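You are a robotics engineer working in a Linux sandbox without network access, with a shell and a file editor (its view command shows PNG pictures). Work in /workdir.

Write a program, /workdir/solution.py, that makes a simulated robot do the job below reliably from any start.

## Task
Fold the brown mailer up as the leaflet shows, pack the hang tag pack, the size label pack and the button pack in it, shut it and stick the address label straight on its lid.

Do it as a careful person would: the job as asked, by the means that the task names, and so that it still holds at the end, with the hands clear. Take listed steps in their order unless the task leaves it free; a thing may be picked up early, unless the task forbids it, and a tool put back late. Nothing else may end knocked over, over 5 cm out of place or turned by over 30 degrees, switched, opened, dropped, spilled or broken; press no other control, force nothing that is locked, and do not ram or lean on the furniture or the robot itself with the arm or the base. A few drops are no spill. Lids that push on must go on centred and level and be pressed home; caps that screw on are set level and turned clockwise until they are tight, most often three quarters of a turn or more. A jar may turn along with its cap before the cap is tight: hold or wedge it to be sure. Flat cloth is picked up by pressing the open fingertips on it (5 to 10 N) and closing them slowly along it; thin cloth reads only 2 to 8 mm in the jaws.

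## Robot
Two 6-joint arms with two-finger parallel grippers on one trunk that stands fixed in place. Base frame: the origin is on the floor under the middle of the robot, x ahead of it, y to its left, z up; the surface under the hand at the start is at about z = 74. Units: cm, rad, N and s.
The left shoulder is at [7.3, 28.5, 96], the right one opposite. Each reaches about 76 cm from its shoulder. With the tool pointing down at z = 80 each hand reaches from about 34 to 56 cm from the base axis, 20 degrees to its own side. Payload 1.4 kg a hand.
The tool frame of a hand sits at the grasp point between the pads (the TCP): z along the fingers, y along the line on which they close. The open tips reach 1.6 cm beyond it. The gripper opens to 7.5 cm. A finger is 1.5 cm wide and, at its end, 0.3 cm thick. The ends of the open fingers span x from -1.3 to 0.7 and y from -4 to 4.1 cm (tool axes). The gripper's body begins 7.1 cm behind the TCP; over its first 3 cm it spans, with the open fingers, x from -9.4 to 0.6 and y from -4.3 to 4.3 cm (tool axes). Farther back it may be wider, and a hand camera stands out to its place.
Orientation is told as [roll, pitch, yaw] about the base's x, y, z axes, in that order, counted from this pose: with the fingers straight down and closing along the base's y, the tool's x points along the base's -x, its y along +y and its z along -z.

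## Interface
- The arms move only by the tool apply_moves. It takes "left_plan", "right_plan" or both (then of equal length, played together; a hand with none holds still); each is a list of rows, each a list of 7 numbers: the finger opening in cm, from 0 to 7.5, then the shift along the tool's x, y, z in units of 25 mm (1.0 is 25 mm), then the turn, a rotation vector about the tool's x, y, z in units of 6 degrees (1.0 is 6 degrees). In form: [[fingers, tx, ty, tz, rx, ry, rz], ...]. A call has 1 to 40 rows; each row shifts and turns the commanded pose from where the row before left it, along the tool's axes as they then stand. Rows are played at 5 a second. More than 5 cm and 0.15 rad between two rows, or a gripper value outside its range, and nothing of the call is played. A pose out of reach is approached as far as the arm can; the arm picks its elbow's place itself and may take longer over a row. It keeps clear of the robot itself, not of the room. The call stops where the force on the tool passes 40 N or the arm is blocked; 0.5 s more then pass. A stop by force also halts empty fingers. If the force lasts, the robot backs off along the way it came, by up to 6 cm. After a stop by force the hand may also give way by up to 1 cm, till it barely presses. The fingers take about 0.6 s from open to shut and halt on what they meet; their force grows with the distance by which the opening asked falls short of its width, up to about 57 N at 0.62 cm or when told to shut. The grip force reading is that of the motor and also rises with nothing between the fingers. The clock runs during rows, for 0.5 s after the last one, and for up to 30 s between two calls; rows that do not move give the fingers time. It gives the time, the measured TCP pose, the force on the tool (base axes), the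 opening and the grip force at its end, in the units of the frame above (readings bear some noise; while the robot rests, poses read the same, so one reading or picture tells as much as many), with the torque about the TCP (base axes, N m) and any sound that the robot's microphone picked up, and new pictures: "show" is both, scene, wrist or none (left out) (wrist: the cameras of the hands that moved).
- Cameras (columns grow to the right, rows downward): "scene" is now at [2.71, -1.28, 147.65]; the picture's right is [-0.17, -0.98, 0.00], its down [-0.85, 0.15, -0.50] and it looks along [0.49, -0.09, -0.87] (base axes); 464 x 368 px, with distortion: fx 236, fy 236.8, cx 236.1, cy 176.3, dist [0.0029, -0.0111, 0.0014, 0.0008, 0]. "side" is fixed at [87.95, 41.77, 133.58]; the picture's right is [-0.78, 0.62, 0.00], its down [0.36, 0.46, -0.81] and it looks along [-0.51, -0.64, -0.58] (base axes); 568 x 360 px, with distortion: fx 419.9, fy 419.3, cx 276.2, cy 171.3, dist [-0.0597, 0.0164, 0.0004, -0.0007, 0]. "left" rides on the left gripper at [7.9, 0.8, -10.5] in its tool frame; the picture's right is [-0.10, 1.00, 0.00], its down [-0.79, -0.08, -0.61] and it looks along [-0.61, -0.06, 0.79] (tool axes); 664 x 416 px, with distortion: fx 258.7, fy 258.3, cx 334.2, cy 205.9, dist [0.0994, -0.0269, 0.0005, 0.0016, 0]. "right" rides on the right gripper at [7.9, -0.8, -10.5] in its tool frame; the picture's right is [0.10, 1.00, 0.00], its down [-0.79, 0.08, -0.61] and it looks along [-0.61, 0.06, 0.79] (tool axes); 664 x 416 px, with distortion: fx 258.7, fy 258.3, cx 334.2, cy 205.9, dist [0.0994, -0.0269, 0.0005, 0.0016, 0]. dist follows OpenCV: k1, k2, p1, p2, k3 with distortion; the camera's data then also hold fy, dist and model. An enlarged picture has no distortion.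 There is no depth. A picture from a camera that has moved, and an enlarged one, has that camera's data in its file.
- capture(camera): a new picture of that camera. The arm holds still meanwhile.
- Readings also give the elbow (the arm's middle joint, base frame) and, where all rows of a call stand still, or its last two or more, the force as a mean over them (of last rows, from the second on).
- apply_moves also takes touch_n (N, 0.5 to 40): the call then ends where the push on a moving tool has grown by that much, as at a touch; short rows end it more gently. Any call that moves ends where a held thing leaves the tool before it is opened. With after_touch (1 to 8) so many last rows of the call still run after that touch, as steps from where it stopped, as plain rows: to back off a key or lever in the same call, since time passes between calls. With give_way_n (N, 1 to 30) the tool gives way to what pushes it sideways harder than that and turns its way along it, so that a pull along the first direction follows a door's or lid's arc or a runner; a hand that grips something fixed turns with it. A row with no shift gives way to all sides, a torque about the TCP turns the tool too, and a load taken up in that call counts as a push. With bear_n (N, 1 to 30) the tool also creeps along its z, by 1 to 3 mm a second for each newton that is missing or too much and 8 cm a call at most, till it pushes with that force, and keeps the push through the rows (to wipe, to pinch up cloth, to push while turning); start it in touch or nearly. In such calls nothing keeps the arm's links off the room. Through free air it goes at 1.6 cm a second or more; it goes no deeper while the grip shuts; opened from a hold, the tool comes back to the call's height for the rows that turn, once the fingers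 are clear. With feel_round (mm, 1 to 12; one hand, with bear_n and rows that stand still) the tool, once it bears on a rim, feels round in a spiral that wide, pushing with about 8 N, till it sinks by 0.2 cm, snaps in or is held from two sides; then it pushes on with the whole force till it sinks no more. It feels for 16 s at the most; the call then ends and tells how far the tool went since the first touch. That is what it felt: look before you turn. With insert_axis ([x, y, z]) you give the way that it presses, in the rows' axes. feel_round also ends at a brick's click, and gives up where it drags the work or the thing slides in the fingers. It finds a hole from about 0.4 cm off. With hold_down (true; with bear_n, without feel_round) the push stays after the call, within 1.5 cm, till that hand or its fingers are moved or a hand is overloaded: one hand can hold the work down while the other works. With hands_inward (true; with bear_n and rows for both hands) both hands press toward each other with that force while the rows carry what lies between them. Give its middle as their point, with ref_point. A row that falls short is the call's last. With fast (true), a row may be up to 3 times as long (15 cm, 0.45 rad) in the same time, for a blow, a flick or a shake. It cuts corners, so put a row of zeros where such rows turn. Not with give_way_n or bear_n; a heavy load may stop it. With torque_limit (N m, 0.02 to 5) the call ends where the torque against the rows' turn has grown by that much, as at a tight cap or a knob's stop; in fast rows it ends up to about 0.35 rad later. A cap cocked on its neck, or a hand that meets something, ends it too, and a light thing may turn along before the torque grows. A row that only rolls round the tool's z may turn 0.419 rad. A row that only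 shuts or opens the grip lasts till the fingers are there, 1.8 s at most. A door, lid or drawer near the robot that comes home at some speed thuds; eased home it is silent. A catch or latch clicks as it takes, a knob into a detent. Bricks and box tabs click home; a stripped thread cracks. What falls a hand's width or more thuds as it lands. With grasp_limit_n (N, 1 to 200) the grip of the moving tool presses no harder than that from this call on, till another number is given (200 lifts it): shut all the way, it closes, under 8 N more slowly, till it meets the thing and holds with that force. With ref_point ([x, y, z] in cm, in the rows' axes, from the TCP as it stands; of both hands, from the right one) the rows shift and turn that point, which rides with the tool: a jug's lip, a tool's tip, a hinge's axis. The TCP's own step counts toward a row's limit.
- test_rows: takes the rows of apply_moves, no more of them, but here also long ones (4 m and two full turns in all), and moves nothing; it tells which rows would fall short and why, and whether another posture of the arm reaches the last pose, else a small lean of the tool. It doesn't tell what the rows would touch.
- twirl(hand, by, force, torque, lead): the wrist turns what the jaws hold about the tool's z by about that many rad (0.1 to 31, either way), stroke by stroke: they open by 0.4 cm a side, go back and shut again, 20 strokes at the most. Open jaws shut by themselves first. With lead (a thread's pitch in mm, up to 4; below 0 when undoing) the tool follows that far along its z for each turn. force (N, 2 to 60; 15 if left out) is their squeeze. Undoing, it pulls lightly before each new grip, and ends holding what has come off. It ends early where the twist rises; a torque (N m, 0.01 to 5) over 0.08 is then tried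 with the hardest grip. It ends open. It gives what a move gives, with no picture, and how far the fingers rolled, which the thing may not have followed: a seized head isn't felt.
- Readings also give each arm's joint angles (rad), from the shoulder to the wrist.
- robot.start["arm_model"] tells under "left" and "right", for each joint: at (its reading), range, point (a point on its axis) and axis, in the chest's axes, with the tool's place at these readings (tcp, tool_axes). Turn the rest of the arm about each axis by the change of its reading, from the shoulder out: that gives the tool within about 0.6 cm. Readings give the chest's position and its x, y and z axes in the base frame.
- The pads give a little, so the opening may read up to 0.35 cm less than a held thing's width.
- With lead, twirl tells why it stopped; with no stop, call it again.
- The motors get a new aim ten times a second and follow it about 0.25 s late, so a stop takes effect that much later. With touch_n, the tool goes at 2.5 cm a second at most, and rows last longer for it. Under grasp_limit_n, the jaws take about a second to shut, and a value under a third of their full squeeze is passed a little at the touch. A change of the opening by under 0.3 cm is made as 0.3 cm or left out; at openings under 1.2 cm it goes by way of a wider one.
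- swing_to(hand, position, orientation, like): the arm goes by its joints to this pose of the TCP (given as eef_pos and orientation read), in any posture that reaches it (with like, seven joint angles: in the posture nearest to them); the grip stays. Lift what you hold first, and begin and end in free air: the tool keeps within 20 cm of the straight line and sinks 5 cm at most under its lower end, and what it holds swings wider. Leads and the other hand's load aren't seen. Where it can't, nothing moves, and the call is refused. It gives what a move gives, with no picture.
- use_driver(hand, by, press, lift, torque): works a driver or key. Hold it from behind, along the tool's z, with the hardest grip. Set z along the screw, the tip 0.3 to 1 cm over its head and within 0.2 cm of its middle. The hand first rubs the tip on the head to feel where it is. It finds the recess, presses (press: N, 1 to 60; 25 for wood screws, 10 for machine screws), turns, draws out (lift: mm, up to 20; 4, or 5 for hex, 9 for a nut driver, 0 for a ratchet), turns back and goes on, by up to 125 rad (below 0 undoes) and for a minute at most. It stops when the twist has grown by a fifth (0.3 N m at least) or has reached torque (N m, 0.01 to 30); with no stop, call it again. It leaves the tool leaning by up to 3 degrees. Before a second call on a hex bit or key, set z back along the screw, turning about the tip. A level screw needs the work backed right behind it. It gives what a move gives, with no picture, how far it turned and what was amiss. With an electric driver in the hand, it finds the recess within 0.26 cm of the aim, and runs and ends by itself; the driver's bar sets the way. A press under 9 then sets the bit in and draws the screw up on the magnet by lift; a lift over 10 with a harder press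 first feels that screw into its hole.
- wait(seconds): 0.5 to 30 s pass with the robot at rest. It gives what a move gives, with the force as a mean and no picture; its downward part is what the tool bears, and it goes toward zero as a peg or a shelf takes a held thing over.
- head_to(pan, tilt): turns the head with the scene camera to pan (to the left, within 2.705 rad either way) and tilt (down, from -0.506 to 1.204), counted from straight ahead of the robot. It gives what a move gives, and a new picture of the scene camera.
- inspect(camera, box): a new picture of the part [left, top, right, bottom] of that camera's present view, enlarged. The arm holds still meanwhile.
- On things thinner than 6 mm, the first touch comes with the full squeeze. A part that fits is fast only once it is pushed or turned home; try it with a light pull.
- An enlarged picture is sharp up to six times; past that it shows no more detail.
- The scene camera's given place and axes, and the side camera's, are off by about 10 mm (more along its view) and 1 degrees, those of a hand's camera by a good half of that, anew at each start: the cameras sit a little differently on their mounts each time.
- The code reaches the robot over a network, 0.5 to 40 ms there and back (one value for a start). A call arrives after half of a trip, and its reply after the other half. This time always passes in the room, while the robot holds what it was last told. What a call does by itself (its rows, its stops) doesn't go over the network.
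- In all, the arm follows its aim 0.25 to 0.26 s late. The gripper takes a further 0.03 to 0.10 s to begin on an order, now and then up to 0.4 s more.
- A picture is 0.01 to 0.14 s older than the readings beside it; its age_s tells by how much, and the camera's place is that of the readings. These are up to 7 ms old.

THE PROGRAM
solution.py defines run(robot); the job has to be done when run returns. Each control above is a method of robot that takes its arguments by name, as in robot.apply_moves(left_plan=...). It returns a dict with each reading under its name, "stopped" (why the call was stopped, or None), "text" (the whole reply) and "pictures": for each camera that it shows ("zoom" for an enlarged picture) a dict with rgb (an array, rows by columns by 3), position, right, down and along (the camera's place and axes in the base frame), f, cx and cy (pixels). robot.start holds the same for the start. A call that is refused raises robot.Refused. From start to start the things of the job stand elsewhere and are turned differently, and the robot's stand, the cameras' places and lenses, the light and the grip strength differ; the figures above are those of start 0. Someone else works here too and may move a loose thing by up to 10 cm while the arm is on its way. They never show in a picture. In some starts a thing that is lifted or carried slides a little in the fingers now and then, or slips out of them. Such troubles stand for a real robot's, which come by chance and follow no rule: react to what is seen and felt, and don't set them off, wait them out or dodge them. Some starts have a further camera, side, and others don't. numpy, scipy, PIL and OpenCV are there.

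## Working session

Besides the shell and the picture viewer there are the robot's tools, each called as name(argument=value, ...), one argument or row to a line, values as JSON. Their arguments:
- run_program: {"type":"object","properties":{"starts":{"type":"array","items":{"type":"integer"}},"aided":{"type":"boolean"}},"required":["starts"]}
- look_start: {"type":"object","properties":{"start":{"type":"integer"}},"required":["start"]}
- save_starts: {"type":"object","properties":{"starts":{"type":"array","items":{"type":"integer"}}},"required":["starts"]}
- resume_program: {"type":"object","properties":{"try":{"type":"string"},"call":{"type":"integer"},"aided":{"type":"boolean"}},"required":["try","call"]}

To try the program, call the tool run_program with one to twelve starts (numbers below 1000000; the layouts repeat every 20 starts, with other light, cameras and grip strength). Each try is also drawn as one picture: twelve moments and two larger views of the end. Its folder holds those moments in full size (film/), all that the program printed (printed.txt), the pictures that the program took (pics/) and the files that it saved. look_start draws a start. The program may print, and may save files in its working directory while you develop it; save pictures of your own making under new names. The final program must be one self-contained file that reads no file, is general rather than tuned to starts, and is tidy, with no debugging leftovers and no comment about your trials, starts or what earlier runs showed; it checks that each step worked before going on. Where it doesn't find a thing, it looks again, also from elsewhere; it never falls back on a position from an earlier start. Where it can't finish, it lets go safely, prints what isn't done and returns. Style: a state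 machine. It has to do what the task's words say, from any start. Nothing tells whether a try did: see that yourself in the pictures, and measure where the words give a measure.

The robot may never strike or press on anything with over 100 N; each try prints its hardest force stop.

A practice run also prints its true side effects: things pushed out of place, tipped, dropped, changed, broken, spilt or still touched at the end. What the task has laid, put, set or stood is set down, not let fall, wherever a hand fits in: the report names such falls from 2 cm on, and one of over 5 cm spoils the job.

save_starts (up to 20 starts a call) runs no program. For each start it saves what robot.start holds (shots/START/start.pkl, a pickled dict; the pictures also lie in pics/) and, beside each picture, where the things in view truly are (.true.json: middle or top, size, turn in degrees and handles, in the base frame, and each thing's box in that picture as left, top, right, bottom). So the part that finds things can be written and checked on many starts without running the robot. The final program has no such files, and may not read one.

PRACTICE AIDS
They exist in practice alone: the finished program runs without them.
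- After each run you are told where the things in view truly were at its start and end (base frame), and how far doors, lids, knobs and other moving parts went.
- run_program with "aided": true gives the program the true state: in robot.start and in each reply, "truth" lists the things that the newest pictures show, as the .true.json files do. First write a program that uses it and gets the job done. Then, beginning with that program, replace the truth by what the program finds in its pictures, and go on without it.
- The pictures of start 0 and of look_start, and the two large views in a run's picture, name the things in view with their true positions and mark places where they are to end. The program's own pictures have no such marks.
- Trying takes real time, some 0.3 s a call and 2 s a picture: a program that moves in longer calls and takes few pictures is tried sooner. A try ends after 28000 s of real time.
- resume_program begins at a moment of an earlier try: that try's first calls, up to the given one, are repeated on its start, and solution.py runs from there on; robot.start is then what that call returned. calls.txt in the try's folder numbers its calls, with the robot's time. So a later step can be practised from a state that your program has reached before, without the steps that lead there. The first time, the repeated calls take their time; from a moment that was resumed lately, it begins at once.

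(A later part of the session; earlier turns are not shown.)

```bash
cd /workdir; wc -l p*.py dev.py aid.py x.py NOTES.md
```

```text
   349 p1_core.py
   259 p2_see.py
   225 p3_bench.py
   384 p4_fold.py
   492 p5_job.py
     1 poses.py
    50 dev.py
    80 aid.py
    58 x.py
    91 NOTES.md
  1989 total
```

```bash
cd /workdir; cat p1_core.py
```

```text
"""Fold a roll-end mailer, put three packs in it, shut it and stick the address label on its lid.

Lengths are in cm and angles in degrees, except for joint angles and rotation vectors (rad).
The mailer's own frame has its origin on the table under the middle of the base, u towards the
back wall, v to the left and z up.
"""
import re
from collections import Counter
from enum import Enum
from itertools import product
from typing import NamedTuple

import cv2
import numpy as np
from scipy.spatial import cKDTree
from scipy.spatial.transform import Rotation

TABLE = 74.0
SIDE = {"left": 1, "right": -1}
OTHER = {"left": "right", "right": "left"}
TIP = np.array([0.0, 0.0, 1.6])          # middle of the fingers' ends, in the tool frame
CORNER = np.array([0.6, 0.0, 1.6])       # their corner on the camera's side, where the fingers are straight
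PALM = np.array([0.65, 0.0, -6.2])
UP = np.array([0.0, 0.0, 1.0])
FREE = np.zeros(3)


class Trouble(Exception):
    """A step did not work."""


# ---------------------------------------------------------------- geometry

def vec(*x):
    return np.array(x, float)


def unit(v):
    return np.asarray(v, float) / np.linalg.norm(v)


def rot(w):
    return cv2.Rodrigues(np.asarray(w, float))[0]


def rotvec(R):
    return Rotation.from_matrix(R).as_rotvec()


def cos_sin(deg):
    return np.cos(np.radians(deg)), np.sin(np.radians(deg))


def wrap(deg, period=360.0):
    return (deg + period / 2) % period - period / 2


def yawed(deg):
    return rot(vec(0, 0, np.radians(deg)))


def ahead(deg):
    """Leans a downward tool so that its tip leads towards +x."""
    return rot(vec(0, -np.radians(deg), 0))


def leftward(deg):
    """Leans a downward tool so that its tip leads towards +y."""
    return rot(vec(np.radians(deg), 0, 0))


def down(camera):
    """The tool pointing down, with its camera side facing this compass direction."""
    return yawed(camera) @ np.diag([1.0, -1.0, -1.0])


def tool(h, forward, inward, camera):
    """A tool attitude told for the left hand and mirrored for the right one; inward leans the tip towards the other hand."""
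    return ahead(forward) @ leftward(-SIDE[h] * inward) @ down(SIDE[h] * camera)


def block(centre, yaw, size, spacing=np.inf):
    """The corners of an upright block, or a grid of points that fills it."""
    grid = np.meshgrid(*[np.linspace(-s / 2, s / 2, int(s / spacing) + 2) for s in size])
    return centre + np.stack(grid, -1).reshape(-1, 3) @ yawed(yaw).T


def slopes(f, x, step):
    """A function's value and its derivatives, by central differences."""
    return f(x), np.stack([(f(x + d) - f(x - d)) / (2 * d.sum()) for d in np.diag(step)], 1)


def robust_fit(linearised, start, spread, scales, noise=0.4):
    """Gauss-Newton with a shrinking outlier scale and a Gaussian prior round the start."""
    x = np.array(start, float)
    prior = np.diag(1 / np.asarray(spread, float) ** 2)
    for scale in scales:
        e, J = linearised(x)
        w = 1 / (1 + (e / scale) ** 2) ** 2 / max(noise, 2 * scale) ** 2
        x -= np.linalg.solve(J.T @ (J * w[:, None]) + prior, J.T @ (w * e) + prior @ (x - start))
    return x


def through_pose(residual, pose_of, x):
    """Linearises a residual that depends on x only by way of a camera pose."""
    p, R = pose_of(x)
    e, by_pose = slopes(lambda d: residual(p + d[:3], rot(d[3:]) @ R), np.zeros(6), [0.06] * 3 + [0.002] * 3)
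    moved = [pose_of(x + d) for d in np.eye(len(x)) * 1e-4]
    return e, by_pose @ np.array([np.r_[p1 - p, (R1 @ R.T)[[2, 0, 1], [1, 2, 0]]] for p1, R1 in moved]).T / 1e-4


# ---------------------------------------------------------------- arms

class Arm:
    """One arm's kinematics, with the errors between its motors' readings and its true pose.

    errors: six joint offsets, sag of elbow and wrist, scale of two wrist joints, a shift and a tilt
    of the whole arm, and the shift and turn of the hand camera on its mount.
    """
    JOINTS = [0, 1, 3, 4, 5, 6]
    STIFFNESS = vec(7000, 7500, 7500, 1400, 1100, 1100)      # N cm / rad
    SPREAD = np.r_[np.radians([1.5, 1.0, 1.0, 3.5, 3.5, 3.5, 0.12, 0.25, 0.5, 0.4]), [3.0] * 3, np.radians([1.0] * 2),
                   [0.5] * 3, np.radians([1.2] * 3)]
    USUAL = np.r_[np.radians([0, 0, 0, 0, 0, 0, 0.45, -0.25]), np.zeros(13)]
    # Spheres (x, y, z, radius) that cover a finger, tip first, and the rest of the hand.
    FINGER = np.array([(0, 0.1, 1.1, 0.55), (-0.7, 0.3, -0.4, 1.1), (-0.3, 0.8, -2.5, 1.0), (-2.8, 0.8, -2.5, 1.1),
                       (-0.5, 1.4, -5.3, 1.4), (-4.2, 1.4, -5.2, 1.5), (-8, 1.4, -6.4, 1.5)])
    HAND = np.array([(-1, 3, -8, 1.8), (-1, -3, -8, 1.8), (-7.6, 3, -8, 1.8), (-7.6, -3, -8, 1.8), (-4.4, 0, -9.5, 3.1),
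                     (-4.4, 0, -13, 3.1), (-4.4, 0, -16.6, 3.6), (-8.3, 0, -10, 1.5), (8.6, 0, -11.6, 2.1), (4, 0, -11.8, 0.8)])

    def __init__(self, model, chest):
        self.zero = vec(*model["at"])[self.JOINTS]
        self.limits = np.array(model["range"], float)[self.JOINTS]
        self.points = np.array(model["point"], float)[self.JOINTS] + chest
        self.axes = np.array([unit(model["axis"][j]) for j in self.JOINTS])
        self.tcp = vec(*model["tcp"]) + chest
        self.tool = Rotation.from_matrix(np.array(model["tool_axes"]).T).as_matrix()
        self.errors = np.zeros(len(self.SPREAD))

    def chain(self, q):
        """Tool place and axes, and each joint's point and axis, for an arm without errors."""
        R, t, points, axes = np.eye(3), np.zeros(3), [], []
        for point, axis, angle in zip(self.points, self.axes, q - self.zero):
            points.append(R @ point + t)
            axes.append(R @ axis)
            R = R @ rot(axis * angle)
            t = points[-1] - R @ point
        return R @ self.tcp + t, R @ self.tool, np.array(points), np.array(axes)

    def bend(self, q, errors):
        """What the true joint angles have over the motors' ones."""
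        p, R, points, axes = self.chain(q)
        masses = np.array([(points[2] + points[3]) / 2, points[3], points[4], p + R @ vec(-4, 0, -11)])
        load = [np.cross(masses[j - 2:] - points[j], -UP) @ axes[j] @ vec(0.1, 0.04, 0.04, 0.08)[j - 2:] for j in (2, 3)]
        wrist = errors[7] * load[1] + errors[8] * (q[3] - 0.6)
        return errors[:6] + vec(0, 0, errors[6] * load[0], wrist, errors[9] * (q[4] - 1.57), 0)

    def true_chain(self, q, errors):
        p, R, points, axes = self.chain(q + self.bend(q, errors) if errors.any() else q)
        tilt = rot(np.r_[errors[13:15], 0])
        shift = errors[10:13] + self.points[0] - tilt @ self.points[0]
        return tilt @ p + shift, tilt @ R, points @ tilt.T + shift, axes @ tilt.T

    def true_pose(self, q, errors=None):
        return self.true_chain(q, self.errors if errors is None else errors)[:2]

    def spheres(self, q, g, tips=True):
        """Centres and radii of spheres that cover the hand and the forearm."""
        p, R, points, axes = self.true_chain(q, self.errors)
        finger = self.FINGER[0 if tips else 3:] + (0, g / 2, 0, 0)
        hand = np.vstack([self.HAND, finger, finger * (1, -1, 1, 1)])
        motor = p + R @ self.HAND[6, :3] - 6.5 * axes[4]
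        forearm = np.linspace(points[3], points[2], 5)
        return np.vstack([p + hand[:, :3] @ R.T, motor, forearm]), np.r_[hand[:, 3], 3.6, 4.6, [3.8] * 4]

    def give_per_newton(self, q, part=TIP):
        """How far each joint's aim has to lead for a force at a part of the tool."""
        p, R, points, axes = self.chain(q)
        return np.cross(axes, p + R @ part - points) / self.STIFFNESS[:, None]

    def give(self, q, part, push):
        """The lead for a push, kept short of what the robot takes for a blocked arm."""
        give = self.give_per_newton(q, part) @ push
        (p0, R0), (p1, R1) = self.chain(q)[:2], self.chain(q + give)[:2]
        return give / max(1, np.linalg.norm(p1 - p0) / 9, np.linalg.norm(rotvec(R1 @ R0.T)) / 0.27)

    def solve(self, p, R, seed, errors=None):
        """Motor angles that put the true tool at a pose, and by how far they miss it (cm)."""
        best = None
        for q in (seed, vec(*seed[:3], 0.5, 1.57, 1.2), vec(*seed[:3], 0.5, 1.57, -1.2)):
            for _ in range(40):
                here, turned, points, axes = self.true_chain(q, self.errors if errors is None else errors)
                miss = np.r_[p - here, 20 * rotvec(R @ turned.T)]
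                if np.linalg.norm(miss) < 0.005:
                    return q, 0.0
                J = np.r_[np.cross(axes, here - points).T, 20 * axes.T]
                dq = np.linalg.solve(J.T @ J + np.eye(6), J.T @ miss)
                q = np.clip(q + dq / max(1, np.abs(dq).max() / 0.4), *self.limits.T)
            if best is None or np.linalg.norm(miss) < best[1] - 0.1:
                best = q, np.linalg.norm(miss)
        return best


class Stop(NamedTuple):
    """A true tool pose with the fingers' opening and the force (N) that a part of it is to exert there. None keeps either."""
    p: np.ndarray
    R: np.ndarray
    g: float = None
    push: np.ndarray = FREE
    part: np.ndarray = TIP


class Hands:
    """Moves both tools through stops. The joints are springs: aim = where a hand should be + give, which makes its push."""

    def __init__(self, robot):
        self.robot, self.last = robot, robot.start
        self.arm = {h: Arm(robot.start["arm_model"][h], vec(*robot.start["chest position"])) for h in SIDE}
        self.opening = {h: min(7.5, self.last[h + "_grip_width"]) for h in SIDE}
        self.want, self.give, self.sent, self.clicks = {}, {}, {}, 0
        for h in SIDE:
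            self.resync(h)

    def resync(self, h):
        self.want[h], self.give[h], self.sent[h] = self.joints(h), np.zeros(6), self.reading(h)

    def settle(self, h):
        """Counts on from where the hand has got to, under the strain that it now has."""
        q = self.joints(h)
        self.want[h], self.give[h] = q, self.want[h] + self.give[h] - q

    def joints(self, h):
        """The motors' angles, taken from the pose reading, which has less noise than theirs."""
        arm, read = self.arm[h], vec(*self.last[h + "_joint angles"])[Arm.JOINTS]
        q, miss = arm.solve(*self.reading(h), read, 0 * arm.errors)
        return q if miss < 0.05 else read

    def reading(self, h):
        turn = Rotation.from_euler("xyz", self.last[h + "_orientation"]).as_matrix()
        return vec(*self.last[h + "_eef_pos"]), turn @ down(180)

    def pose(self, h):
        return self.arm[h].true_pose(self.joints(h))

    def goal(self, h):
        return self.arm[h].true_pose(self.want[h])

    def width(self, h):
        return self.last[h + "_grip_width"]

    def force(self, h):
        """The force that the tip exerts, by how far the joints give."""
        q = self.joints(h)
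        return np.linalg.lstsq(self.arm[h].give_per_newton(q), self.want[h] + self.give[h] - q, rcond=None)[0]

    def reaches(self, h, p, R, margin=0.05):
        q, miss = self.arm[h].solve(p, R, self.want[h])
        return miss < 0.05 and np.abs(self.arm[h].limits - q[:, None]).min() > margin

    def solve(self, h, p, R, seed):
        q, miss = self.arm[h].solve(p, R, seed)
        if miss > 1.0:
            raise Trouble(f"the {h} hand does not reach {np.round(p, 1)}")
        return q

    def move(self, step=2.0, turn=7.0, show="none", options=None, **ways):
        """Straight lines from stop to stop; both hands' lists are played side by side."""
        ways = {h: way if isinstance(way, list) else [way] for h, way in ways.items()}
        tracks = {h: [(self.want[h], self.give[h], self.opening[h])] for h in ways}
        for stops in zip(*ways.values()):
            legs, count = {}, 1
            for h, (p, R, g, push, part) in zip(ways, stops):
                q, give, opening = tracks[h][-1]
                p0, R0 = self.arm[h].true_pose(q)
                more = 0 * give if push is None else self.arm[h].give(self.arm[h].solve(p, R, q)[0], part, push) - give
                legs[h] = p0, R0, p - p0, rotvec(R0.T @ R), give, more, opening if g is None else g
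                need = max(np.linalg.norm(p - p0) / step, np.degrees(np.linalg.norm(legs[h][3])) / turn, abs(more).max() / 0.03)
                count = max(count, int(np.ceil(need - 0.05)))
            for h, (p0, R0, shift, swing, give, more, g) in legs.items():
                for k in np.arange(1, count + 1) / count:
                    tracks[h].append((self.solve(h, p0 + k * shift, R0 @ rot(k * swing), tracks[h][-1][0]), give + k * more, g))
        return self.play(tracks, show, options)

    def swing(self, h, route, g):
        """Goes through free air by the joints, from one set of motor angles to the next."""
        self.play({h: [(self.want[h], self.give[h], g)] + [(q, np.zeros(6), g) for q in route]})
        self.anchor(h)

    def anchor(self, h):
        """Tells the robot a free hand's aim in absolute terms, since it shifts the aim of a hand that was held back."""
        p, R = self.arm[h].chain(self.want[h])[:2]
        try:
            self.last = self.robot.swing_to(hand=h, position=p.tolist(), like=np.insert(self.want[h], 2, 0).tolist(),
                                            orientation=Rotation.from_matrix(R @ down(180).T).as_euler("xyz").tolist())
        except self.robot.Refused:
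            return
        self.sent[h] = p, R
        if self.last["stopped"]:
            self.resync(h)

    def play(self, tracks, show="none", options=None):
        """Has lists of (motor angles, give, opening) played. Card slipping past a finger ends a call; then it goes on."""
        while True:
            aims = {h: (self.want[h], self.give[h], self.opening[h]) for h in SIDE}
            rows, legs = self.rows(tracks)
            for i in range(0, len(legs), 40):
                plans = {h + "_plan": rows[h][i:i + 40] for h in rows}
                self.last = self.robot.apply_moves(show=show if i + 40 >= len(legs) else "none", **plans, **(options or {}))
                self.clicks += self.last["text"].count("click")
                if self.last["stopped"]:
                    break
            else:
                return self.last
            for h in SIDE:
                self.resync(h)
            if "left the tool" not in self.last["stopped"]:
                raise Trouble(self.last["stopped"])
            reached = legs[i + int(re.search(r"row (\d+)", self.last["stopped"])[1]) - 1]
            left = legs[-1] + 1 - reached
            tracks = {h: [(self.want[h], self.give[h], 0)] + (tracks[h][reached:] if h in tracks else [aims[h]] * left) for h in SIDE}

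    def rows(self, tracks):
        """The rows for each hand, and for each row the point of the tracks that it heads for."""
        rows, owners = {h: [] for h in tracks}, []
        for i in range(1, len(next(iter(tracks.values())))):
            count = 1
            while True:
                legs = {h: self.leg(h, track[i - 1], track[i], count) for h, track in tracks.items()}
                if all(np.linalg.norm(row[1:4]) < 1.7 and np.linalg.norm(row[4:]) < 1.4 for leg, _ in legs.values() for row in leg):
                    break
                count += 1
            owners += [i] * count
            for h, (leg, end) in legs.items():
                rows[h] += leg
                self.sent[h], (self.want[h], self.give[h], self.opening[h]) = end, tracks[h][i]
        return rows, owners

    def leg(self, h, start, end, count):
        rows, (p0, R0) = [], self.sent[h]
        q0, q1 = start[0] + start[1], end[0] + end[1]
        for k in np.arange(1, count + 1) / count:
            p, R = self.arm[h].chain(q0 + k * (q1 - q0))[:2]
            rows.append(np.r_[end[2], R0.T @ (p - p0) / 2.5, np.degrees(rotvec(R0.T @ R)) / 6].tolist())
            p0, R0 = p, R
        return rows, (p0, R0)

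    def rest(self, h, g=None, rows=2, show="none", options=None):
        """Stands still, to work the fingers or to let the arm settle."""
        return self.play({h: [(self.want[h], self.give[h], self.opening[h] if g is None else g)] * (rows + 1)}, show, options)
```

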